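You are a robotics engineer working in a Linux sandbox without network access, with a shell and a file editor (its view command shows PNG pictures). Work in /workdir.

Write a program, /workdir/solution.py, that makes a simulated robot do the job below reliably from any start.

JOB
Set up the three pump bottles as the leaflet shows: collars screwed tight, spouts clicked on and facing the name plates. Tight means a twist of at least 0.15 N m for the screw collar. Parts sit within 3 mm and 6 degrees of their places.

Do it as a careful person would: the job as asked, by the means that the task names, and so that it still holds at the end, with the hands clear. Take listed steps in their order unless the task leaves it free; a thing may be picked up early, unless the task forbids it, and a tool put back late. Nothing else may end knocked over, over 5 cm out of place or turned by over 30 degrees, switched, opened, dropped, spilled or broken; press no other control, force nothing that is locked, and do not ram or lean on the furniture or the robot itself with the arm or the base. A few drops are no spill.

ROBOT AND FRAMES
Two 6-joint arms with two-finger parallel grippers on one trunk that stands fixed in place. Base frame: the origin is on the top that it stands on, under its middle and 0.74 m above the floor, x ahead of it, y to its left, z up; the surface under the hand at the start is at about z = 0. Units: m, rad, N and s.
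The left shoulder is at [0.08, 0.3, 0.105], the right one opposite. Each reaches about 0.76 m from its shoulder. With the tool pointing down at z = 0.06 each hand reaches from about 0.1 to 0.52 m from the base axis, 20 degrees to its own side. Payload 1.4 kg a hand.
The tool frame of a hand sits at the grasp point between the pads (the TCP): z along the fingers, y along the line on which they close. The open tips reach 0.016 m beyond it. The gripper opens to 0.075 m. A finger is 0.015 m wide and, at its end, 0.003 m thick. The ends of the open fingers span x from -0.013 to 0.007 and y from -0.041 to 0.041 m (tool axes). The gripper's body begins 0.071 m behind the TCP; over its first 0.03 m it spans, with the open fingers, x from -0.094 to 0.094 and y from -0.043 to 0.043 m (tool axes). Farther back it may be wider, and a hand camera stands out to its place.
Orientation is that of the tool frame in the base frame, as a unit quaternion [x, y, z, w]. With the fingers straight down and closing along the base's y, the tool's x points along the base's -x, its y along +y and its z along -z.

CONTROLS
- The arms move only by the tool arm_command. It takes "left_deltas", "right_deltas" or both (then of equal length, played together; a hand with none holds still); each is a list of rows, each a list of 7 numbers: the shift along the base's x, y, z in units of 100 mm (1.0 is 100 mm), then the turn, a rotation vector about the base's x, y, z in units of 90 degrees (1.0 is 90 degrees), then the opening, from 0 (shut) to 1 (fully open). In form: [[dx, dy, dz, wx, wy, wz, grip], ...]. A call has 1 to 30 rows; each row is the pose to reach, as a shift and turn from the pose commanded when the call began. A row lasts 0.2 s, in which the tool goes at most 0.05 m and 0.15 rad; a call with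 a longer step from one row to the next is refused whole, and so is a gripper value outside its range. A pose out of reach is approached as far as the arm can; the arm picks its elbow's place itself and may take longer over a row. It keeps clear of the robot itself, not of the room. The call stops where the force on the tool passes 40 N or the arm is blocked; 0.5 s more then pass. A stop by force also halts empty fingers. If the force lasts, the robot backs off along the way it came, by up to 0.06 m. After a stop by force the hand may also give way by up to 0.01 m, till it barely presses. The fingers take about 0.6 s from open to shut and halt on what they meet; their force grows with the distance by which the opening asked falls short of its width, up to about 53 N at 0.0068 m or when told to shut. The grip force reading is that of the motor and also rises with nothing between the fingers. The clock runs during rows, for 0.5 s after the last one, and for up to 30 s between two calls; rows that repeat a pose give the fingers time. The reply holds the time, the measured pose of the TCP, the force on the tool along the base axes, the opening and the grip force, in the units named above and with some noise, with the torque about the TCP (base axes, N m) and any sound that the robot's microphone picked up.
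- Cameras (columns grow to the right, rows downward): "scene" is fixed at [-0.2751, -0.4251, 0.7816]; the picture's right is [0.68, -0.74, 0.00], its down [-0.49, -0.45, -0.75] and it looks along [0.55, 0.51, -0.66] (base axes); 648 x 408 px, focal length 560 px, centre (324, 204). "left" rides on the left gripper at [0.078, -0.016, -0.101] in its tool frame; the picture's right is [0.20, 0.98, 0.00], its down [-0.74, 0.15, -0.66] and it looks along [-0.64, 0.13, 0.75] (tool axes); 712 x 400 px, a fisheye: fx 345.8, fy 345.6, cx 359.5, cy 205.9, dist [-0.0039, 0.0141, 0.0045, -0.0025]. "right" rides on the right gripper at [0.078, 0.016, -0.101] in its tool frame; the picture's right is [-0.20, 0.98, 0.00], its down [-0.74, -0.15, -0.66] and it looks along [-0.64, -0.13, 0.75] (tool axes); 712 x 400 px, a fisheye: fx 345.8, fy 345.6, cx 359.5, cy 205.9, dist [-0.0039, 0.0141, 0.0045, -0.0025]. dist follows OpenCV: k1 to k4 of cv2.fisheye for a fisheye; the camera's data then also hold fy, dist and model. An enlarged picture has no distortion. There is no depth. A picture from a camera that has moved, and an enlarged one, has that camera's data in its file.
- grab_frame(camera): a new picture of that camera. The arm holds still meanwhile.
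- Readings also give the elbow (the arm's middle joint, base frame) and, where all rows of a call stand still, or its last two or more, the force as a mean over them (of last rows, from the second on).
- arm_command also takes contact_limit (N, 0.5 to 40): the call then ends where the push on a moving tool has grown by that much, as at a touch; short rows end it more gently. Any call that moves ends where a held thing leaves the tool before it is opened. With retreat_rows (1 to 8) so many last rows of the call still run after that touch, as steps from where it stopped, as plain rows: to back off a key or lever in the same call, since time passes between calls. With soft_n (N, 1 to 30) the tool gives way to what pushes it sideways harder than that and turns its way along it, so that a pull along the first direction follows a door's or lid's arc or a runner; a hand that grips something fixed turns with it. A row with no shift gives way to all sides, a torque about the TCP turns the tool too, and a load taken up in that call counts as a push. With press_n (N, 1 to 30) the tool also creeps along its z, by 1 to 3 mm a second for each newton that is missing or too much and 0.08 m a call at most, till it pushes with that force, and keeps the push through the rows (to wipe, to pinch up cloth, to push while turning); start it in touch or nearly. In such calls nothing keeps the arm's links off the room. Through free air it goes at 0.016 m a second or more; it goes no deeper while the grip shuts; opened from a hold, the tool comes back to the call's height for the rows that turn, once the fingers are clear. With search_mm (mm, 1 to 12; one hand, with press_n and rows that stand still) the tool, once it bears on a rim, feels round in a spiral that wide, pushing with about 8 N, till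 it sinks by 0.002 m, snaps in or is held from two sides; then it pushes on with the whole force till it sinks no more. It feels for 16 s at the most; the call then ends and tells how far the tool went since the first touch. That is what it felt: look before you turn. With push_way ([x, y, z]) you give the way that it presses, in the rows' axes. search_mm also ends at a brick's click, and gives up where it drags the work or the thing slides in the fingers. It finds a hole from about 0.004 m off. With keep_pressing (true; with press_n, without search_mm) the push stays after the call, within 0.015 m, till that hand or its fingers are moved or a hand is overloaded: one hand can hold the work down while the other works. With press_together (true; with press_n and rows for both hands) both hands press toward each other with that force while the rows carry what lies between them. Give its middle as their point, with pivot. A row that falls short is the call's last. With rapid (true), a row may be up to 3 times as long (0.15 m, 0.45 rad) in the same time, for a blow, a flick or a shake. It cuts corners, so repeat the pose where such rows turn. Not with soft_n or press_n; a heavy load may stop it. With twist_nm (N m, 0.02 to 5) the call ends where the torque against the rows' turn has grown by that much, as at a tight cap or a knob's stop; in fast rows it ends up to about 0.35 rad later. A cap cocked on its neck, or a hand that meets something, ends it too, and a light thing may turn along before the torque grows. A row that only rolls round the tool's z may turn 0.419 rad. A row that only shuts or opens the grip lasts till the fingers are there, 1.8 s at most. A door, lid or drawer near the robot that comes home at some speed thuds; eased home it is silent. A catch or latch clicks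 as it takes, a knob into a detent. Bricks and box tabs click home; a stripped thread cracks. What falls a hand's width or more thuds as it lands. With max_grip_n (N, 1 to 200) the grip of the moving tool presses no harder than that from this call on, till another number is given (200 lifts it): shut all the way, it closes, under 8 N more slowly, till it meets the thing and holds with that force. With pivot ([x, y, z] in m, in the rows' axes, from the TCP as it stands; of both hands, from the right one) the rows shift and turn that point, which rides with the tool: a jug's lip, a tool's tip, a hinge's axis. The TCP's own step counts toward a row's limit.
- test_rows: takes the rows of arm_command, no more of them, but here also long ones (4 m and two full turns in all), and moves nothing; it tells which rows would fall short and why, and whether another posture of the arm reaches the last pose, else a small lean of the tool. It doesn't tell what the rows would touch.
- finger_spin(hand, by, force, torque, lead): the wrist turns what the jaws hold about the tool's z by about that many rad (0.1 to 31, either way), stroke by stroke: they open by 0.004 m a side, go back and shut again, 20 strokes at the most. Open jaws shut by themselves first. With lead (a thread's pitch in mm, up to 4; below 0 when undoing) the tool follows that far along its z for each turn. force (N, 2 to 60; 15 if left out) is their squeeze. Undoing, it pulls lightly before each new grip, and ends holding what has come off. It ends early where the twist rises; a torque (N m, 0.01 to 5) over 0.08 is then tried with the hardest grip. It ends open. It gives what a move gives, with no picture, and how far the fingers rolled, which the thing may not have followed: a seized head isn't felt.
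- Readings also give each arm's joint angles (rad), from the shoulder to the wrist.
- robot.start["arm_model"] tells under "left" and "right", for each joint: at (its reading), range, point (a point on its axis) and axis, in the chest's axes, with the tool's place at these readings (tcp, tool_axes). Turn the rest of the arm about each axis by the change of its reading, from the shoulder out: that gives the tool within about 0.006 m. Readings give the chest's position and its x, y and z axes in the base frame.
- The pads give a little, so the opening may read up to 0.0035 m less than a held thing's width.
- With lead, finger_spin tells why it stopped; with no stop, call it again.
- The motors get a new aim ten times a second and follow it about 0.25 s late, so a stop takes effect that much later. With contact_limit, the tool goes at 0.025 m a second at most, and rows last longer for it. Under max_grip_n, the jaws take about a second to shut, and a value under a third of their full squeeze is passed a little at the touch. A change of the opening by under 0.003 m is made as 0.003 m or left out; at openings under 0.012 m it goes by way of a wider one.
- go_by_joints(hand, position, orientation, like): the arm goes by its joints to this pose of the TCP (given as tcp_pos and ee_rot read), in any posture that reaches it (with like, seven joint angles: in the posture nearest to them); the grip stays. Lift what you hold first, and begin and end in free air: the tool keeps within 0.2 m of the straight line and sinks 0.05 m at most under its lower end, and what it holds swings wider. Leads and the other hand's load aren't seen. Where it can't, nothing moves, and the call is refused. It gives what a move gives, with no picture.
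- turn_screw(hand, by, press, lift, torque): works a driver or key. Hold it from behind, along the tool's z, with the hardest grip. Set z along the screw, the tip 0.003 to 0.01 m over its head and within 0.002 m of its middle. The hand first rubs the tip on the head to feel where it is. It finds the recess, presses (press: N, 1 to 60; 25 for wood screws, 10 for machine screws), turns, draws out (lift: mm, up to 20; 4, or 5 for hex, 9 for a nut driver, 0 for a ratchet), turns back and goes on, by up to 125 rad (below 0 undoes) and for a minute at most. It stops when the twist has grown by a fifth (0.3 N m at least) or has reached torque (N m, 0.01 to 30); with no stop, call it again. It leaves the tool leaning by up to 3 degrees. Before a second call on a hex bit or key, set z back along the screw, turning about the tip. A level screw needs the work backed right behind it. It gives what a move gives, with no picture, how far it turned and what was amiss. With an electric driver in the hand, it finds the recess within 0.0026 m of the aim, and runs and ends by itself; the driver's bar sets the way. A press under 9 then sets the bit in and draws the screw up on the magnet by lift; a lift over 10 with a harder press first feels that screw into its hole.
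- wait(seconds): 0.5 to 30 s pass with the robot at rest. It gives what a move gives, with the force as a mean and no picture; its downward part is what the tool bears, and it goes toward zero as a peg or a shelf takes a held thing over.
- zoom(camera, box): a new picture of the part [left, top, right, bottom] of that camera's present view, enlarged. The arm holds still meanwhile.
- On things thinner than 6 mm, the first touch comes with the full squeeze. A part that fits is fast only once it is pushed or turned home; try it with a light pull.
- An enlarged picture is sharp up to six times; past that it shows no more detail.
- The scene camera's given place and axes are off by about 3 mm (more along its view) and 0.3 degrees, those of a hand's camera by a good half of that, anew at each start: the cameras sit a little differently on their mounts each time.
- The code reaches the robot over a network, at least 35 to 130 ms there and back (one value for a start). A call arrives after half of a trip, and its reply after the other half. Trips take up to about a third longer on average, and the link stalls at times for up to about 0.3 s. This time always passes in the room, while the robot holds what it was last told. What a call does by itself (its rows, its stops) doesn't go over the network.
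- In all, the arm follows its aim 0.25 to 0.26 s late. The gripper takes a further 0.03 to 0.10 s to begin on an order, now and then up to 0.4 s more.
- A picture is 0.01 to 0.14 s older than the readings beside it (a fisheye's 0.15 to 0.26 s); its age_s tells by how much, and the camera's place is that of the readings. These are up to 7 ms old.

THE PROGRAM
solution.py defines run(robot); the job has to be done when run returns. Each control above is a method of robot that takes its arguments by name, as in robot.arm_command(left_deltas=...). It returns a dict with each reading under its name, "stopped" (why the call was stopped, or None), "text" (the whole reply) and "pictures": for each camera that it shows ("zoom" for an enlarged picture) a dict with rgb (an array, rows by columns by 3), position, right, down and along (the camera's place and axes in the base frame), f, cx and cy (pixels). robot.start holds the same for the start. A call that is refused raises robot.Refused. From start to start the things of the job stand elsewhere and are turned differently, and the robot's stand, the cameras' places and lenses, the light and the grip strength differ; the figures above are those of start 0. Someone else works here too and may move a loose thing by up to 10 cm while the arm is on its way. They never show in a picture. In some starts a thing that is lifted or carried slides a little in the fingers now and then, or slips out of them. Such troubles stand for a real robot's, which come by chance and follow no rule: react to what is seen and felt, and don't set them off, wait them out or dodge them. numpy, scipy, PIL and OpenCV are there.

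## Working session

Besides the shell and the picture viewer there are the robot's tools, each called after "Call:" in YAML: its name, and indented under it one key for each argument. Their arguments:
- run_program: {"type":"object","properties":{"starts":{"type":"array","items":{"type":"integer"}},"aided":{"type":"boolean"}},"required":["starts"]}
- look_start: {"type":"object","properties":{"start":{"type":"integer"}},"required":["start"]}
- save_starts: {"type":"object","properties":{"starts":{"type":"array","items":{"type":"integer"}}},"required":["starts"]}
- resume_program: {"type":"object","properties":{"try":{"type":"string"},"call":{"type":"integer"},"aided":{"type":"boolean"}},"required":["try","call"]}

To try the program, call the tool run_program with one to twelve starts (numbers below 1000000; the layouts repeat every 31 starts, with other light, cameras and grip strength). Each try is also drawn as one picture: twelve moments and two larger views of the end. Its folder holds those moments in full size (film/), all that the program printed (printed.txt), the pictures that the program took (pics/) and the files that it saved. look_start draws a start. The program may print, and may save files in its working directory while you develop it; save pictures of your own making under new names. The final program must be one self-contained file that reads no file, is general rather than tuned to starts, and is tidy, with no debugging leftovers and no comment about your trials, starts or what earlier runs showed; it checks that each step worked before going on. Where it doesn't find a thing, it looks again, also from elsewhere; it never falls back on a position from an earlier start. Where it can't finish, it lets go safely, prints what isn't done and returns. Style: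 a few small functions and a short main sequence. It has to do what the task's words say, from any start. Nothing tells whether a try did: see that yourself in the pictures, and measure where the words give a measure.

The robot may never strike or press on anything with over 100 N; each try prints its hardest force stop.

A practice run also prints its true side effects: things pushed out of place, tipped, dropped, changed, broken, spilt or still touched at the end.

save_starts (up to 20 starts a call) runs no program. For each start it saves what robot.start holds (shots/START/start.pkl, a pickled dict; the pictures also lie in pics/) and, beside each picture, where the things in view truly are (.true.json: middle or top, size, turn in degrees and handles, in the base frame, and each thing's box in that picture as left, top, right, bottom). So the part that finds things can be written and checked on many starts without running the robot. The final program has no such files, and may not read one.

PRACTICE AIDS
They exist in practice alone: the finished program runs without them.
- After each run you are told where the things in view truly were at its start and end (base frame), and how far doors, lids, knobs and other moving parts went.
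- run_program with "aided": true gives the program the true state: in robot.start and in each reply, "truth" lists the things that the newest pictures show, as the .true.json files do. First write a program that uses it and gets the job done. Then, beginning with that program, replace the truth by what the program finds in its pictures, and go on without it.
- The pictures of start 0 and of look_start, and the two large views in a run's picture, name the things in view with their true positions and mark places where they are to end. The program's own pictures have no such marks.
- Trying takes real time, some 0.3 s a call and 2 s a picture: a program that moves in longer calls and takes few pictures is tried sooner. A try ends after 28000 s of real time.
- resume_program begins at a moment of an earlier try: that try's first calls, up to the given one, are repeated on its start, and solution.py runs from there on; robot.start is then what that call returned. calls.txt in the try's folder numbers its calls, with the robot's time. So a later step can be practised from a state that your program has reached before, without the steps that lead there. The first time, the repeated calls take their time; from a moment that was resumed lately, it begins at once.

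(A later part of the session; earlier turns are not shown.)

```bash
cd /workdir; ls; wc -l src/*; cat src/a_geometry* src/b_shapes* src/c_belief*
```

```text
__pycache__
arm1.pkl
ba.pkl
base1.py
brief.sh
build.sh
dev.py
ed.py
fing.py
kin.py
lib.py
mont.py
old
pics
runs
shots
show.sh
solution.py
src
start0
t_big.py
t_cal.py
t_col.py
t_env.py
t_env2.py
t_env3.py
t_fake.py
t_fr.py
t_fr2.py
t_hold.py
t_ik.py
t_k.py
t_k2.py
t_model.py
t_model2.py
t_model3.py
t_model4.py
t_nudge.py
t_nudge2.py
t_nudge3.py
t_plate.py
t_prof.py
t_scan.py
t_top.py
t_x2.py
t_zoom.py
tail.py
vis0.py
x1.py
x10.py
x11.py
x12.py
x13.py
x14.py
x2.py
x3.py
x4.py
x5.py
x6.py
x7.py
x8.py
x9.py
   87 src/a_geometry.py
  165 src/b_shapes.py
  100 src/c_belief.py
  177 src/d_vision.py
  157 src/e_arm.py
  168 src/f_world.py
  198 src/g_motion.py
  260 src/h_task.py
   87 src/i_job.py
 1399 total
"""Set up three pump bottles in their tray, in the leaflet's order.

The arms are soft and their readings are off by degrees, so the program keeps one Kalman filter over
the cameras, the arms' errors and every part.  It is fed by fitting the parts' edges to pictures.
"""
import collections
import itertools
from functools import partial

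import cv2
import numpy as np
from scipy.spatial.transform import Rotation

MM, DEG = 1e-3, np.pi / 180
inv, norm = np.linalg.inv, np.linalg.norm


# ---------------------------------------------------------------- poses (4 x 4, or stacks of them)

def pose(shift=(0, 0, 0), turn=(0, 0, 0)):
    shift, turn = np.broadcast_arrays(np.array(shift, float), np.array(turn, float))
    T = np.zeros(shift.shape[:-1] + (4, 4))
    T[..., :3, :3] = Rotation.from_rotvec(turn.reshape(-1, 3).copy()).as_matrix().reshape(T[..., :3, :3].shape)
    T[..., :3, 3], T[..., 3, 3] = shift, 1
    return T


def at(x=0, y=0, z=0, yaw=0):
    x, y, z, yaw = np.broadcast_arrays(x, y, z, yaw)
    return pose(np.stack([x, y, z], -1), yaw[..., None] * [0, 0, 1])


def moved(d):
    return pose(d[..., :3], d[..., 3:])


def twist(T):
    turn = Rotation.from_matrix(T[..., :3, :3].reshape(-1, 3, 3)).as_rotvec()
    return np.concatenate([T[..., :3, 3], turn.reshape(T.shape[:-2] + (3,))], -1)


def raised(T, height):
    return at(z=height) @ T


def line(poses):
    """Closely spaced poses on the straight lines through these."""
    return np.vstack([a @ moved(np.linspace(0, 1, 16)[:, None] * twist(inv(a) @ b)) for a, b in zip(poses, poses[1:])])


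def resampled(rows, lengths, fractions):
    """The polyline through the rows, whose pieces have these lengths, at fractions of its whole length."""
    marks = np.r_[0, np.cumsum(lengths + 1e-9)]
    return np.array([np.interp(fractions * marks[-1], marks, column) for column in rows.T]).T


def apply(T, points):
    return points @ T[..., :3, :3].swapaxes(-1, -2) + T[..., None, :3, 3]


def placed(T, balls):
    centres = apply(T, balls[:, :3])
    return np.concatenate([centres, np.broadcast_to(balls[:, 3:], centres.shape[:-1] + (1,))], -1)


def lattice(region, step, z=0):
    return np.array(list(itertools.product(*[np.arange(low, high, step) for low, high in zip(*region)], [z])))


def unit(v):
    return v / np.maximum(norm(v, axis=-1, keepdims=True), 1e-12)


def heading(T):
    return np.arctan2(T[..., 1, 0], T[..., 0, 0])


def pointing(yaw, tilt):
    """Tool orientation: fingers down, tilted up toward the direction yaw."""
    return at(yaw=yaw) @ pose(turn=(np.pi - np.asarray(tilt))[..., None] * [0, 1, 0])


def doubt(xy=0, z=0, tilt=0, yaw=0):
    """Standard deviations of a pose, from mm and degrees."""
    return np.array([xy * MM, xy * MM, z * MM, tilt * DEG, tilt * DEG, yaw * DEG])


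# ---------------------------------------------------------------- shapes (sizes in mm)

def ring(a, b, r, z, steps):
    """Outline of an a x b rectangle with corner radius r."""
    corners = np.repeat([[1, 1], [-1, 1], [-1, -1], [1, -1]], steps + 1, 0) * [a / 2 - r, b / 2 - r]
    angle = (np.arange(4)[:, None] + np.linspace(0, 1, steps + 1)).ravel() * np.pi / 2
    return np.c_[corners + r * np.c_[np.cos(angle), np.sin(angle)], np.full(len(angle), z)]


def loft(rings, kinds, place=np.eye(4), step=3):
    """Edge points of the surface through the rings: position, direction, both face normals, sharpness.

    An inner ring is of kind s (sharp), o (seen only as an outline) or - (never seen)."""
    V = apply(place, np.array(rings, float) * MM)
    W = np.roll(V, -1, 1)
    N = unit(np.cross(W[1:] - V[:-1], V[1:] - W[:-1]))
    lines = [(V[i + 1, j], W[i + 1, j], N[i, j], N[i + 1, j], kind == 's')
             for i, kind in enumerate(kinds) if kind != '-' for j in range(V.shape[1])]
    lines += [(V[i, j], V[i + 1, j], N[i, j - 1], N[i, j], N[i, j - 1] @ N[i, j] < .5)
              for i, j in np.ndindex(N.shape[:2]) if abs(N[i, j - 1] @ N[i, j]) < .99999]
    return np.array([[*(a + (b - a) * (k + .5) / n), *unit(b - a), *n1, *n2, sharp]
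                     for a, b, n1, n2, sharp in lines
                     for n in [max(1, round(norm(b - a) / MM / step))] for k in range(n)])


def lathe(profile, kinds, place=np.eye(4), step=3):
    angle = np.arange(40) * np.pi / 20
    return loft([np.c_[np.cos(angle), np.sin(angle), np.ones(40)] * [max(r, .01), max(r, .01), z]
                 for r, z in profile], kinds, place, step)


def block(a, b, height, place=np.eye(4), step=3):
    sizes = (.01, .01, 0), (a, b, 0), (a, b, height), (.01, .01, height)
    return loft([ring(a, b, 0, z, 0) for a, b, z in sizes], 'ss', place, step)


def rim(a, b, r, place):
    edges = loft([ring(a + 2, b + 2, r + 1, 0, 2), ring(a, b, r, 0, 2), ring(a, b, r, -1, 2)], 's', place, 4)
    return edges[edges[:, 12] > 0]


def prism(a, b, r, bottom, top, x=0, y=0):
    """A solid with rounded upright edges: its centre's pose and [half sizes, radius]."""
    return at(x * MM, y * MM, (bottom + top) / 2 * MM), np.array([a / 2, b / 2, (top - bottom) / 2, r]) * MM


def drum(r, bottom, top):
    return prism(2 * r, 2 * r, r, bottom, top)


def finger_edges(side):
    rings = [[[6.5, y, z], [x, inner + (y - inner) * taper, z], [x, inner, z], [6.5, inner, z]]
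             for z, x, y, inner, taper in FINGER]
    edges = loft(rings + [np.mean(rings[-1], 0) + np.array(rings[-1]) * [.01, .01, 0]], '--o', step=1.5)
    return edges[edges[:, 2] > -.05] * [1, side, 1, 1, side, 1, 1, side, 1, 1, side, 1, 0]


def hidden(eye, points, solids, grow):
    """Which points lie in or behind one of the solids."""
    covered = np.zeros(len(points), bool)
    for place, size in solids:
        near, far = apply(inv(place), eye[None])[0], apply(inv(place), points)
        reach = np.abs(FACES) @ (size[:3] - [size[3], size[3], 0]) + size[3] * (FACES[:, 2] == 0) + grow
        slope = (far - near) @ FACES.T + 1e-12
        cut = (reach - FACES @ near) / slope
        covered |= np.where(slope < 0, cut, 0).max(1) < np.where(slope > 0, cut, 1).min(1)
    return covered


def gaps(balls, solids):
    """How far each sphere [x, y, z, radius] is from the nearest solid."""
    gap, centres = np.ones(balls.shape[:-1]), balls[..., :3].reshape(-1, 3)
    low, high = centres.min(0), centres.max(0)
    for place, (a, b, c, r) in solids:
        if norm(place[:3, 3] - place[:3, 3].clip(low, high)) > norm([a, b, c]) + .07:
            continue
        x, y, z = abs(place[:3, :3].T @ (centres - place[:3, 3]).T) - np.c_[[a - r, b - r, c]]
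        flat = np.hypot(np.maximum(x, 0), np.maximum(y, 0)) + np.minimum(np.maximum(x, y), 0) - r
        distance = np.hypot(np.maximum(flat, 0), np.maximum(z, 0)) + np.minimum(np.maximum(flat, z), 0)
        gap = np.minimum(gap, distance.reshape(gap.shape) - balls[..., 3])
    return gap


class Shape:
    """Edges for the cameras, solids for the planner, and the yaws (degrees) to try when searching."""

    def __init__(self, edges, solids, middle=(0, 0, 0), yaws=(0,)):
        self.edges, self.solids, self.middle = np.vstack(edges), solids, np.array(middle) * MM
        self.radius = norm(self.edges[:, :3] - self.middle, axis=1).max()
        self.rests, self.centre = at(yaw=np.array(yaws) * DEG), np.eye(4)
        self.balls = np.vstack([self.filled(*solid) for solid in solids] + [np.zeros((0, 4))])

    @staticmethod
    def filled(place, size):
        r = max(size[:3].min(), size[:3].max() / 6)
        spans = [np.linspace(r - half, half - r, int(half / r + .7)) if half > 1.3 * r else [0] for half in size[:3]]
        centres = apply(place, np.array(list(itertools.product(*spans))))
        return np.c_[centres, np.full(len(centres), r)]

    def facing(self, eye):
        """The edges that show from there: sharp ones and outlines."""
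        view = eye - self.edges[:, :3]
        first, second = (view * self.edges[:, 6:9]).sum(1) > 0, (view * self.edges[:, 9:12]).sum(1) > 0
        edges = self.edges[np.where(self.edges[:, 12] > 0, first | second, first ^ second)]
        return edges[~hidden(eye, edges[:, :3], self.solids, -.6 * MM)]


class Part(Shape):
    """A shape that is handled: the grip is at a height over its foot, that deep beyond the TCP.

    The hand aims as if the part stood with the lean, and lifts it by the rise."""

    def __init__(self, *shape, height, depth, width, force, sides, symmetric, slack=18, rise=45, lean=(0, 0, 0)):
        super().__init__(*shape)
        self.width, self.gape, self.rise = width * MM, (width + slack) * MM, rise * MM
        self.centre, self.force, self.symmetric = at(z=height * MM), force, symmetric
        self.turns = at(yaw=np.array(sides if symmetric else [0]) * DEG)
        self.lean = self.centre @ pose(turn=np.array(lean) * DEG) @ inv(self.centre)
        self.grasps = self.centre @ pointing(np.array(sides) * DEG, TILTS[:, None]) @ at(z=-depth * MM)


TILTS = np.array([-45, -30, -15, 0, 10, 20, 30, 36, 42, 50, 60, 75]) * DEG
SIDES = np.arange(16) * np.pi / 8
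FACES = np.vstack([np.c_[np.cos(SIDES), np.sin(SIDES), np.zeros(16)], [[0, 0, 1], [0, 0, -1]]])
FINGER = (-58, -69, 26.6, 3.5, .6), (-35, -49, 17, 2.4, .6), (-12, -30, 7.6, 1.3, .6), (14.6, -5.4, 2.8, 0, 1)
TRAY_TOP = 33.7
POCKETS = {'blue': 75, 'cream': 0, 'red': -75}
TRAY = Shape([block(100, 230, TRAY_TOP, step=4)]
             + [rim(a, b, r, at(x * MM, y * MM, TRAY_TOP * MM)) for y in POCKETS.values()
                for a, b, r, x in ((52.2, 52.2, 4, 14), (5.4, 45.6, 1.5, -37))],
             [prism(100, 230, 0, 0, TRAY_TOP)], (0, 0, 30), range(-9, 10, 3))
RACK = Shape([block(180, 88, 18, at(y=-.0185), 6), block(180, 40, 98, at(y=.0425), 6)],
             [prism(180, 85, 0, 0, 18, y=-20), prism(180, 36, 0, 0, 98, y=44.5)], (0, 0, 18), range(-30, 31, 3))
RACK_HOLES, RACK_SLOTS = at([-.062, 0, .062], .0424, .01), at([-.062, 0, .062], -.0297, .008)
BOTTLE = Part([loft([ring(49 - 2 * d, 49 - 2 * d, 5.6 - d, z, 4) for d, z in
                     ((3, 0), (1, 0), (0, 1.5), (0, 86.5), (1, 88), (3, 88))], 'oooo', step=4),
               lathe([(11.4, 91), (11.4, 103), (10.4, 104), (8, 104), (8, 103.5)], 'oos')],
              [prism(49, 49, 5.6, 0, 88), drum(11.4, 88, 104)], (0, 0, 60), range(0, 90, 10),
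              height=72, depth=0, width=49, force=25, sides=range(0, 360, 90), symmetric=True)
PUMP = Part([lathe([(0, 0), (2.4, 0), (2.4, 52), (7, 62), (7, 88), (11.2, 88), (11.2, 90), (6.9, 90), (6.9, 104),
                    (4, 104), (4, 123.2), (3.2, 124), (0, 124)], 'o-o-os-s-oo')],
            [drum(2.4, 0, 62), drum(6.9, 62, 104), drum(11.2, 88, 90), drum(4, 104, 124)], (0, 0, 95),
            height=100.5, depth=10, width=13.8, force=40, sides=range(0, 360, 15), symmetric=True, rise=100)
COLLAR = Part([lathe([(0, 0), (15.7, 0), (15.7, 15.9), (14.9, 16.7), (7.3, 16.7), (7.3, 16.2)], 'ooss')],
              [drum(15.7, 0, 16.7)], (0, 0, 10),
              height=11, depth=10, width=31.4, force=25, sides=range(0, 360, 15), symmetric=True)
NOZZLE = pose((0, 0, .0171), (0, 90 * DEG, 0))
SPOUT = Part([lathe([(0, 0), (9, 0), (9, 11.8), (12.5, 11.8), (12.5, 21.5), (11.6, 22.4), (0, 22.4)], 'o-oos'),
              lathe([(3.1, 13.5), (3.1, 33)], '', NOZZLE, 1),
              lathe([(3, 1), (2.9, 8), (0, 8)], 'o', pose((.034, 0, .0171), (0, 125 * DEG, 0)), 1)],
             [drum(9, 0, 11.8), drum(12.5, 11.8, 22.4), (NOZZLE @ at(z=.025), np.array([3.1, 3.1, 13, 3.1]) * MM)],
             (0, 0, 16), range(0, 360, 10), height=16, depth=10, width=25, force=40,
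             sides=(-30, -15, 0, 15, 30, 150, 165, 180, 195, 210), symmetric=False)
PLATE = Part([block(4, 43.8, 31.8)], [prism(4, 43.8, 0, 0, 31.8)], (0, 0, 20),
             height=27, depth=10, width=43.8, force=15, sides=(0,), symmetric=False, slack=10, lean=(6, 0, 3))
LEAN = pose((0, 0, .006), (0, 30 * DEG, 0))
LEAFLET = Shape([block(.1, w, h, LEAN @ at(0, y * MM, z * MM), 12) for w, h, y, z in
                 ((420, 297, 0, 0), (200, 257, 100, 8), (200, 257, 0, 8), (400, 129, 0, 8), (90, 40, -150, 42))],
                [(LEAN @ at(.021, 0, .145), np.array([.02, .21, .152, 0]))], (60, 0, 100), np.arange(-6, 7, 1.5))
POLE = [drum(51, 0, 40), drum(36, 40, 95), (pose((-.078, 0, .31), (0, -18 * DEG, 0)), np.array([.02, .02, .26, .02]))]
# Left of the tray stand the things and the leaflet of another job.
NEIGHBOURS = [prism(340, 800, 0, 0, 70, 30, 733), (at(.2, .68) @ LEAFLET.solids[0][0], LEAFLET.solids[0][1])]
TABLE = np.array([[-.37, -.41], [.27, .45]])


# ---------------------------------------------------------------- the Kalman filter

class Belief:
    """Mean x and covariance P of all errors.  A pose is a function of x, or of a stack X of such."""

    def __init__(self):
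        self.x, self.P = np.zeros(0), np.zeros((0, 0))

    def add(self, sigma):
        block = slice(len(self.x), len(self.x) + len(sigma))
        self.x, self.P = np.pad(self.x, (0, len(sigma))), np.pad(self.P, (0, len(sigma)))
        self.fade(block, 0, sigma)
        return block

    def fade(self, block, keep, sigma):
        self.x[block] *= keep
        self.P[block] *= keep
        self.P[:, block] *= keep
        self.P[block, block] += np.diag(np.square(sigma))

    def linear(self, function):
        """The pose at the mean, and how its twist changes with x."""
        T = function(self.x + 1e-6 * np.eye(len(self.x) + 1, len(self.x), -1))
        return T[0], twist(inv(T[0]) @ T[1:]).T / 1e-6

    def fuse(self, J, H, b):
        """Take in a measurement of J dx, given as information matrix H and vector b."""
        gain = self.P @ J.T @ inv(np.eye(len(H)) + H @ J @ self.P @ J.T)
        self.x = self.x + gain @ b
        P = self.P - gain @ H @ J @ self.P
        self.P = (P + P.T) / 2

    def pin(self, function, sigma):
        """Take in that the pose is the identity, to within sigma."""
        T, J = self.linear(function)
        H = np.diag(1 / np.square(sigma))
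        self.fuse(J, H, H @ twist(inv(T)))


class Frame:
    """An uncertain pose that rides on a parent (None: the table).  Its errors turn about the pivot."""

    def __init__(self, belief, parent, rest, sigma, pivot=np.eye(4)):
        self.belief, self.block, self.pivot = belief, belief.add(sigma), pivot
        self.parent, self.rest = parent, rest

    def pose(self, X=None):
        T = self.rest @ self.pivot @ moved((self.belief.x if X is None else X)[..., self.block]) @ inv(self.pivot)
        return T if self.parent is None else self.parent.pose(X) @ T

    def seen_from(self, other):
        return self.pose if other is None else lambda X=None: inv(other.pose(X)) @ self.pose(X)

    def put(self, parent, rest, sigma):
        self.parent, self.rest = parent, rest
        self.belief.fade(self.block, 0, sigma)

    def loosen(self, sigma):
        self.belief.fade(self.block, 1, sigma)

    def attach(self, parent, sigma):
        """Change the parent and keep the pose."""
        rest, J = self.belief.linear(lambda X: self.seen_from(parent)(X) @ self.pivot)
        change = np.eye(J.shape[1])
        change[self.block] = J
        self.belief.P = change @ self.belief.P @ change.T
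        self.belief.x[self.block] = 0
        self.parent, self.rest = parent, rest @ inv(self.pivot)
        self.loosen(sigma)


class Thing(Frame):
    def __init__(self, belief, name, shape, parent=None):
        super().__init__(belief, parent, None, doubt(.1), shape.centre)
        self.name, self.shape, self.tints = name, shape, []

    def lose(self):
        self.rest = self.parent = None
        self.tints = []

    def known(self):
        return self.rest is not None and (not isinstance(self.parent, Thing) or self.parent.known())

    def base(self):
        """What stands on the table: the thing itself, or the one that bears it."""
        return self.parent.base() if isinstance(self.parent, Thing) else self

    def middle(self):
        return apply(self.pose(), self.shape.middle[None])[0]

    def halo(self):
        """Points just outside the thing's edges."""
        edges = self.shape.edges
        return apply(self.pose(), edges[:, :3] + 4 * MM * unit(edges[:, 6:9] + edges[:, 9:12]))

    def solids(self):
        T = self.pose()
        return [(T @ place, size) for place, size in self.shape.solids]
```

```bash
cd /workdir; cat src/d_vision* src/e_arm*
```

```text
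# ---------------------------------------------------------------- fitting shapes to pictures

# Information matrix and vector, the twist found, the share of edges that agree, and the share in view.
Fit = collections.namedtuple('Fit', 'H b twist agreement shown')


def camera_pose(data):
    axes = Rotation.from_matrix(np.c_[data['right'], data['down'], data['along']])
    return pose(data['position'], axes.as_rotvec())


def thinned(rows, limit):
    return rows[np.linspace(0, len(rows) - 1, min(limit, len(rows))).astype(int)]


class Picture:
    """All poses and points here are in the camera's frame."""

    def __init__(self, data):
        self.data, self.f, self.size = data, data['f'], np.array(data['rgb'].shape[1::-1])
        image = cv2.GaussianBlur(16 * np.sqrt(data['rgb'].astype(np.float32) + 4), (0, 0), 1)
        self.dx, self.dy = (cv2.Sobel(image, -1, i, 1 - i, scale=1 / 8) for i in (1, 0))
        self.smooth, self.white = cv2.blur(data['rgb'], (3, 3)), 0
        self.maps, self.solids, self.balls = {}, [], np.zeros((0, 4))

    def project(self, points):
        data, scale = self.data, 1 / np.maximum(points[..., 2], 1e-3)
        if 'dist' in data:
            radius = np.hypot(points[..., 0], points[..., 1]) + 1e-12
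            angle = np.arctan2(radius, points[..., 2])
            scale = angle * np.polyval([*data['dist'][::-1], 1], angle ** 2) / radius
        return points[..., :2] * scale[..., None] * [self.f, data.get('fy', self.f)] + [data['cx'] - .5, data['cy'] - .5]

    def inside(self, points, margin=5):
        pixels = self.project(points)
        return (points[:, 2] > .3 * norm(points, axis=1)) & (pixels > margin).all(1) & (pixels < self.size - margin).all(1)

    def block(self, view, solids, balls):
        """Take note of what may hide things."""
        balls = placed(view, balls)
        self.solids = [(view @ place, size) for place, size in solids]
        self.balls = balls[norm(balls[:, :3], axis=1) > balls[:, 3] + .03]

    def clear(self, points):
        along = (points @ self.balls[:, :3].T / (points ** 2).sum(1)[:, None]).clip(0, 1)
        miss = norm(along[..., None] * points[:, None] - self.balls[:, :3], axis=2) - self.balls[:, 3]
        return (miss > MM).all(1) & ~hidden(np.zeros(3), points, self.solids, MM)

    def sees(self, points):
        shown = self.inside(points)
        shown[shown] = self.clear(points[shown])
        return shown

    def visible(self, shape, T, limit=300):
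        edges = shape.facing(inv(T)[:3, 3])
        shown = self.sees(apply(T, edges[:, :3]))
        return thinned(edges[shown], limit), shown.mean()

    def tints(self, points):
        """Log ratios of red and blue to green."""
        u, v = self.project(points).round().clip(0, self.size - 1).astype(int).T
        levels = np.log(self.smooth[v, u] + 4.)
        return levels[:, [0, 2]] - levels[:, 1:2] - self.white

    def outline(self, edges, T):
        """Pixels of the edge points and the edges' normals there."""
        pixels = self.project(apply(T, edges[:, :3]))
        along = unit(self.project(apply(T, edges[:, :3] + 1e-4 * edges[:, 3:6])) - pixels)
        return pixels, along[..., ::-1] * [-1, 1]

    def slopes(self, edges, T):
        """How far each edge point moves along its normal with each part of a twist of T."""
        pixels, normals = self.outline(edges, T)
        shifted = self.project(apply(T @ moved(1e-5 * np.eye(6)), edges[:, :3]))
        return ((shifted - pixels) * normals).sum(2).T / 1e-5

    @staticmethod
    def strength(dx, dy, cos, sin):
        across, along = norm(dx * cos + dy * sin, axis=-1), norm(dy * cos - dx * sin, axis=-1)
        return np.maximum(across - along, 0)

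    def edge_maps(self, blur):
        """For eight directions, how much nearer than usual each pixel is to an edge of that direction."""
        if not self.maps:
            self.maps[0] = []
            for cos, sin in np.float32(FACES[:8, :2]):
                m = self.strength(self.dx, self.dy, cos, sin)
                ahead, behind = (cv2.warpAffine(m, np.array([[1, 0, k * cos], [0, 1, k * sin]]), m.shape[::-1]) for k in (1, -1))
                self.maps[0].append((m > ahead) * (m >= behind) * m ** 2 / (m ** 2 + 4))
        if blur not in self.maps:
            near = [cv2.GaussianBlur(m, (0, 0), blur) for m in self.maps[0]]
            self.maps[blur] = np.minimum(np.array([m - cv2.blur(m, (10 * blur + 1,) * 2) for m in near]) * 2.5 * blur, .6)
        return self.maps[blur]

    def lookup(self, edges, T):
        pixels, normals = self.outline(edges, T)
        u, v = np.moveaxis(pixels.round().astype(int), -1, 0)
        return np.round(np.arctan2(normals[..., 1], normals[..., 0]) * 8 / np.pi).astype(int) % 8, v, u

    def agreement(self, maps, way, v, u):
        v_in, u_in = v.clip(0, self.size[1] - 1), u.clip(0, self.size[0] - 1)
        return (maps[way, v_in, u_in] * (v == v_in) * (u == u_in)).mean(-1)

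    def match(self, edges, T, sigma):
        """Offset along each normal to the best edge nearby, and its weight."""
        pixels, normals = self.outline(edges, T)
        steps = np.arange(-3 * sigma - 1, 3 * sigma + 1.1, .5)
        lines = [np.float32(pixels[:, None] + steps[:, None] * normals[:, None] + side * normals[:, None, ::-1] * [1, -1])
                 for side in (-1.5, 0, 1.5)]
        dx, dy = (sum(cv2.remap(g, line, None, cv2.INTER_LINEAR) for line in lines) / 3 for g in (self.dx, self.dy))
        profile = self.strength(dx, dy, normals[:, :1, None], normals[:, 1:, None])
        left, mid, right = profile[:, :-2], profile[:, 1:-1], profile[:, 2:]
        weight = (mid > left) * (mid >= right) * (mid > 1) * mid / (mid + 3) * np.exp(-.5 * (steps[1:-1] / sigma) ** 2)
        offset = steps[1:-1] + .25 * (left - right) / np.minimum(left - 2 * mid + right, -1e-6) * (weight > 0)
        best = np.arange(len(edges)), weight.argmax(1)
        return offset[best], weight[best]

    def search(self, edges, T, S):
        """The most likely twist of T under the prior covariance S, by narrowing a cloud of guesses."""
        rng, G = np.random.default_rng(0), self.slopes(edges, T)
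        root = np.linalg.cholesky(S + 1e-12 * np.eye(6))
        cloud = best = rng.standard_normal((3000, 6)) * 1.3
        for _ in range(6):
            spread = np.sqrt(np.mean((G @ root @ np.cov(cloud.T) * (G @ root)).sum(1)))
            if spread < 1.5:
                break
            maps = self.edge_maps(2 ** int(np.clip(np.log2(spread / 3), 0, 3)))
            merit = 60 * self.agreement(maps, *self.lookup(edges, T @ moved(cloud @ root.T))) - .5 * (cloud ** 2).sum(1)
            best = cloud[np.argsort(-merit)[:25]]
            cloud = np.repeat(best, 40, 0) + rng.multivariate_normal(np.zeros(6), .4 * np.cov(best.T), 1000)
        return root @ best[:5].mean(0) * (len(best) == 25)

    def fit(self, visible, T, S):
        """Fit edges near T, whose twist has the covariance S.  None if they are out of sight."""
        edges, _ = visible(T)
        if len(edges) < 12:
            return None
        d = self.search(thinned(edges, 100), T, S)
        fine = max(1, .3 * MM * self.f / np.median(norm(apply(T, edges[:, :3]), axis=1)))
        for sigma in np.r_[2, 1.5, np.ones(10)] * fine:
            place = T @ moved(d)
            edges, shown = visible(place)
            if len(edges) < 12:
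                return None
            (offset, weight), G = self.match(edges, place, sigma), self.slopes(edges, place)
            trust = weight * min(.5, 25 / len(edges)) / (.6 * fine) ** 2
            H, b = G.T * trust @ G, G.T * trust @ (offset + G @ d)
            d, last = S @ np.linalg.solve(np.eye(6) + H @ S, b), d
            if sigma == fine and (d - last) @ H @ (d - last) < .05:
                break
        return Fit(H, b, d, np.mean(weight > .25), shown)

    def scan(self, shape, view, region):
        """Poses on the table inside the region (low and high corner) where the shape may be, best first."""
        step, found, height = 3 * MM, [], inv(view)[2, 3]
        n = int(np.clip(.04 * height / step, 4, 14))
        tile = lattice([[-n, -n], [n, n]], 1) * step
        for x, y, _ in lattice(region + n * step, 2 * n * step):
            middle = np.array([[x, y, shape.middle[2]]])
            spots = apply(view, middle + tile)
            keep = (self.inside if shape is LEAFLET else self.sees)(spots) & (norm(spots, axis=1) < 2 * height + .05)
            if not keep.any():
                continue
            du, dv = (self.project(spots[keep]) - self.project(apply(view, middle))).round().astype(int).T[..., None]
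            maps = self.edge_maps(2 ** int(np.clip(np.log2(step * self.f / norm(spots[0])), shape.radius > .06, 2)))
            for rest in shape.rests:
                T = view @ at(x, y) @ rest
                way, v, u = self.lookup(thinned(shape.facing(inv(T)[:3, 3]), 90), T)
                scores = self.agreement(maps, way, v + dv, u + du)
                found.append((scores.max(), pose(tile[keep][scores.argmax()]) @ at(x, y) @ rest))
        best = []
        for score, T in sorted(found, key=lambda f: -f[0]):
            if len(best) < 10 and score > .05 and all(norm(T[:3, 3] - other[:3, 3]) > .02 for other in best):
                best.append(T)
        return best


# ---------------------------------------------------------------- an arm

JOINTS = [0, 1, 3, 4, 5, 6]
FRICTION, SCATTER = np.array([.36, .75, .85, .75, .63, .6]) * DEG, .16 * DEG
STIFFNESS = np.array([80, 80, 80, 10, 10, 10])
# Spread of the joints' offsets, sag and play, of the arm's foot and of the tool's mount.
ARM_ERRORS = np.r_[np.array([1, 1, 1, 4, 1.5, 1.5]) * DEG, np.array([0, .3, .3, .8, 1.2, .5]),
                   np.array([.25, .1, .08, .08, .15, .15]) * DEG, doubt(6, 6, .9, 1.5), doubt(1.5, 1.5, .3, .5)]
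OPEN = .075
WOBBLE = doubt(.5, .5, .12, .12)


def finger_balls():
    table, balls = np.array(FINGER), []
    for z in 13, 8, 2, -5, -13, -23, -35, -48, -62:
        back, outer, inner = (np.interp(z, table[:, 0], table[:, k]) for k in (1, 2, 3))
        r = max(2.5, (outer - inner) / 2)
        balls += [(x, (outer + inner) / 2, z, r) for x in np.linspace(6.5 - r, back + r, int((6.5 - back) / (r + 2)) + 1)]
    return np.array(balls + [(-80, 14, -72, 16)]) * MM


def hand_balls(side):
    body = [(x, y, -92, 20) for x in (-76, -46, -16) for y in (-26, 0, 26)] + [(-44, 0, z, 35) for z in (-120, -150)]
    stalk = [(x, -side * (x + 20) * .16, -126, 13) for x in (0, 20, 40, 60)]
    return np.array(body + stalk + [(82, -16 * side, -112, 21)]) * MM


class Arm:
    """Kinematics with the estimated errors.  q are joint readings; each method takes stacks, too."""

    def __init__(self, belief, start, name):
        self.belief, self.name, self.side = belief, name, 1 if name == 'left' else -1
        model, chest = start['arm_model'][name], np.array(start['chest position'])
        self.zero, self.range, axes, points = (np.array(model[k])[JOINTS] for k in ('at', 'range', 'axis', 'point'))
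        self.axes, self.points = unit(axes), points + chest
        self.screws = np.zeros((6, 4, 4))
        self.screws[:, :3, :3] = np.cross(np.eye(3), self.axes[:, None])
        self.screws[:, :3, 3] = -np.cross(self.axes, self.points)
        self.tool = pose(model['tcp'] + chest, Rotation.from_matrix(np.transpose(model['tool_axes'])).as_rotvec())
        self.straight = np.r_[0, self.zero[1:3], np.pi - self.zero[1:3].sum(), np.pi / 2, 0]
        self.shifts = self.jacobian(self.zero).T * [1, 1, 1, 0, 0, 0]
        self.errors, self.wobble = belief.add(ARM_ERRORS), belief.add(WOBBLE)
        self.q = self.command = self.zero
        self.held, self.opening, self.adrift = None, OPEN, True
        self.fingers = [Thing(belief, 'finger', Shape([finger_edges(s)], []), self) for s in (1, -1)]
        self.read(start)
        self.camera = Frame(belief, self, inv(self.read_pose) @ camera_pose(start['pictures'][name]), doubt(1.5, 1.5, .2, .2))
        foot, shoulder, elbow, wrist, motor, _ = self.points
        bend = elbow + [.06, 0, .06]
        self.limbs = [np.vstack([np.c_[np.linspace(a, b, n), np.full(n, r)] for a, b, n, r in limb]) for limb in (
            [(foot * [1, 1, .5], shoulder, 2, .05)], [(shoulder, elbow, 7, .042)],
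            [(elbow, bend, 2, .06), (bend, wrist, 6, .042)], [(wrist, motor, 3, .04)])]
        self.hand, self.finger = hand_balls(self.side), finger_balls()

    def links(self, q):
        angle = (q - self.zero)[..., None, None]
        turns = np.eye(4) + np.sin(angle) * self.screws + (1 - np.cos(angle)) * (self.screws @ self.screws)
        return list(itertools.accumulate(np.moveaxis(turns, -3, 0), np.matmul))

    def fk(self, q):
        return self.links(q)[-1] @ self.tool

    def jacobian(self, q):
        """Rows: the tool's shift and turn in the base frame.  Columns: joints."""
        links = np.stack(self.links(q), -3)
        axes = (links[..., :3, :3] @ self.axes[..., None])[..., 0]
        lever = (links[..., 5:, :, :] @ self.tool)[..., :3, 3] - apply(links, self.points[:, None])[..., 0, :]
        return np.concatenate([np.cross(axes, lever), axes], -1).swapaxes(-1, -2)

    def ik(self, T):
        """Closed form: the last two axes meet, and the three before them are parallel."""
        links = self.links(self.straight)
        home, sign = links[-1] @ self.tool, np.sign(self.axes[[0, 4, 5], [2, 0, 2]])
        _, shoulder, elbow, wrist, motor, _ = [apply(link, p[None])[0] - self.points[0] for link, p in zip(links, self.points)]
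        centre = np.r_[wrist[:2], motor[2]] + self.points[0]
        target = apply(T @ inv(home), centre[None])[..., 0, :] - self.points[0]
        swing = np.arctan2(target[..., 1], target[..., 0])
        R = (at(yaw=-swing) @ T @ inv(home))[..., :3, :3]
        pitch, roll = np.arctan2(R[..., 0, 2], R[..., 2, 2]), np.arctan2(R[..., 1, 0], R[..., 1, 1])
        shoulder, upper, fore = (v[0] + 1j * v[2] for v in (shoulder, elbow - shoulder, wrist - elbow))
        span = norm(target[..., :2], axis=-1) + 1j * (target[..., 2] + (wrist[2] - motor[2]) * np.exp(-1j * pitch)) - shoulder
        cos = (abs(span) ** 2 + abs(upper) ** 2 - abs(fore) ** 2) / (2 * abs(span) * abs(upper))
        reached = abs(upper) * span / abs(span) * np.exp(1j * np.arccos(cos.clip(-1, 1)))
        first, second = np.angle(upper / reached), np.angle(fore / (span - reached))
        q = np.stack([sign[0] * swing, first, second - first, pitch - second,
                      -sign[1] * np.arcsin(R[..., 1, 2].clip(-1, 1)), sign[2] * roll], -1)
        return self.straight + q + 9 * (abs(cos) > .99)[..., None]

    def levers(self, q):
        """The lever of the hand's weight about each joint."""
        J, T = self.jacobian(q), self.fk(q)
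        return J[..., 2, :] + (J[..., 3:, :] * np.cross(T[..., :3, :3] @ [-.04, 0, -.12], [0, 0, 1])[..., None]).sum(-2)

    def friction(self, q):
        """The lag at which each joint breaks free, which grows with its load."""
        loaded = [0, 0, 0, .55, .63, 0] + [0, 3.2, 0, 6, 12, 0] * abs(self.levers(q))
        return (loaded * DEG).clip(FRICTION, [1.5, 2.2, 1, 1.2, 1.5, 1] * FRICTION)

    def true_links(self, q, lag, X=None):
        X = self.belief.x if X is None else X
        offset, sag, play, base, tool = np.split(X[..., self.errors], 5, -1)
        base = base - offset @ self.shifts
        error = offset + .1 * sag * self.levers(q) + play * np.tanh(lag / FRICTION)
        links = [moved(base) @ link for link in self.links(q + error)]
        return links[:4] + [links[5] @ self.tool @ moved(tool + X[..., self.wobble])]

    def pose(self, X=None):
        return self.true_links(self.q, self.command - self.q, X)[-1]

    def joints_for(self, T, lag=0):
        """The readings at which the tool truly is at T."""
        aim = T
        for _ in range(3):
            q = self.ik(aim).clip(*self.range.T)
            aim = T @ inv(self.true_links(q, lag)[-1]) @ self.fk(q)
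        return self.ik(aim)

    def give(self, q, push=0):
        """How far the soft joints give way under their load, and when the tool pushes down that hard."""
        weight = 2 if self.held and self.held.shape is BOTTLE else .4
        return (weight - push) * self.jacobian(q)[..., 2, :] / STIFFNESS

    def lags(self, path):
        """How far the command must run ahead of each posture on the path, against the joints' friction."""
        frictions = self.friction(path)
        anchor, ways = path[0], [((self.command - self.q - self.give(self.q)) / frictions[0]).clip(-1, 1)]
        for q in path[1:]:
            turning = abs(q - anchor) > .12 * DEG
            ways.append(np.where(turning, np.sign(q - anchor), ways[-1]))
            anchor = np.where(turning, q, anchor)
        return ways * frictions

    def strides(self, path):
        """The length of each piece of the path, as a share of the most that one row may do."""
        T = self.fk(path)
        steps = twist(inv(T[:-1]) @ T[1:])
        return np.maximum(norm(steps[:, :3], axis=1) / .05, norm(steps[:, 3:], axis=1) / .15)

    def margin(self, q):
        return np.minimum(q - self.range[:, 0], self.range[:, 1] - q).min(-1)

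    def balls(self, q, width, extra=()):
        """The arm as spheres [x, y, z, radius]."""
        fingers = [(self.finger + [0, width / 2, 0, 0]) * [1, side, 1, 1] for side in (1, -1)]
        groups = zip(self.true_links(q, 0), self.limbs + [np.vstack([self.hand, *fingers, *extra])])
        return np.concatenate([placed(link, balls) for link, balls in groups], -2)

    def read(self, reply):
        self.read_pose = pose(reply[self.name + '_tcp_pos'], Rotation.from_quat(reply[self.name + '_ee_rot']).as_rotvec())
        q = self.ik(self.read_pose)
        keep = np.exp(-norm(q - self.q) / .6)
        self.belief.fade(self.wobble, keep, WOBBLE * np.sqrt(1 - keep ** 2))
        self.q, self.width = q, reply[self.name + '_grip_width']
        for finger, side in zip(self.fingers, (1, -1)):
            finger.put(self, at(y=side * self.width / 2), [.1 * MM, .6 * MM, .1 * MM, 0, 0, 0])
```

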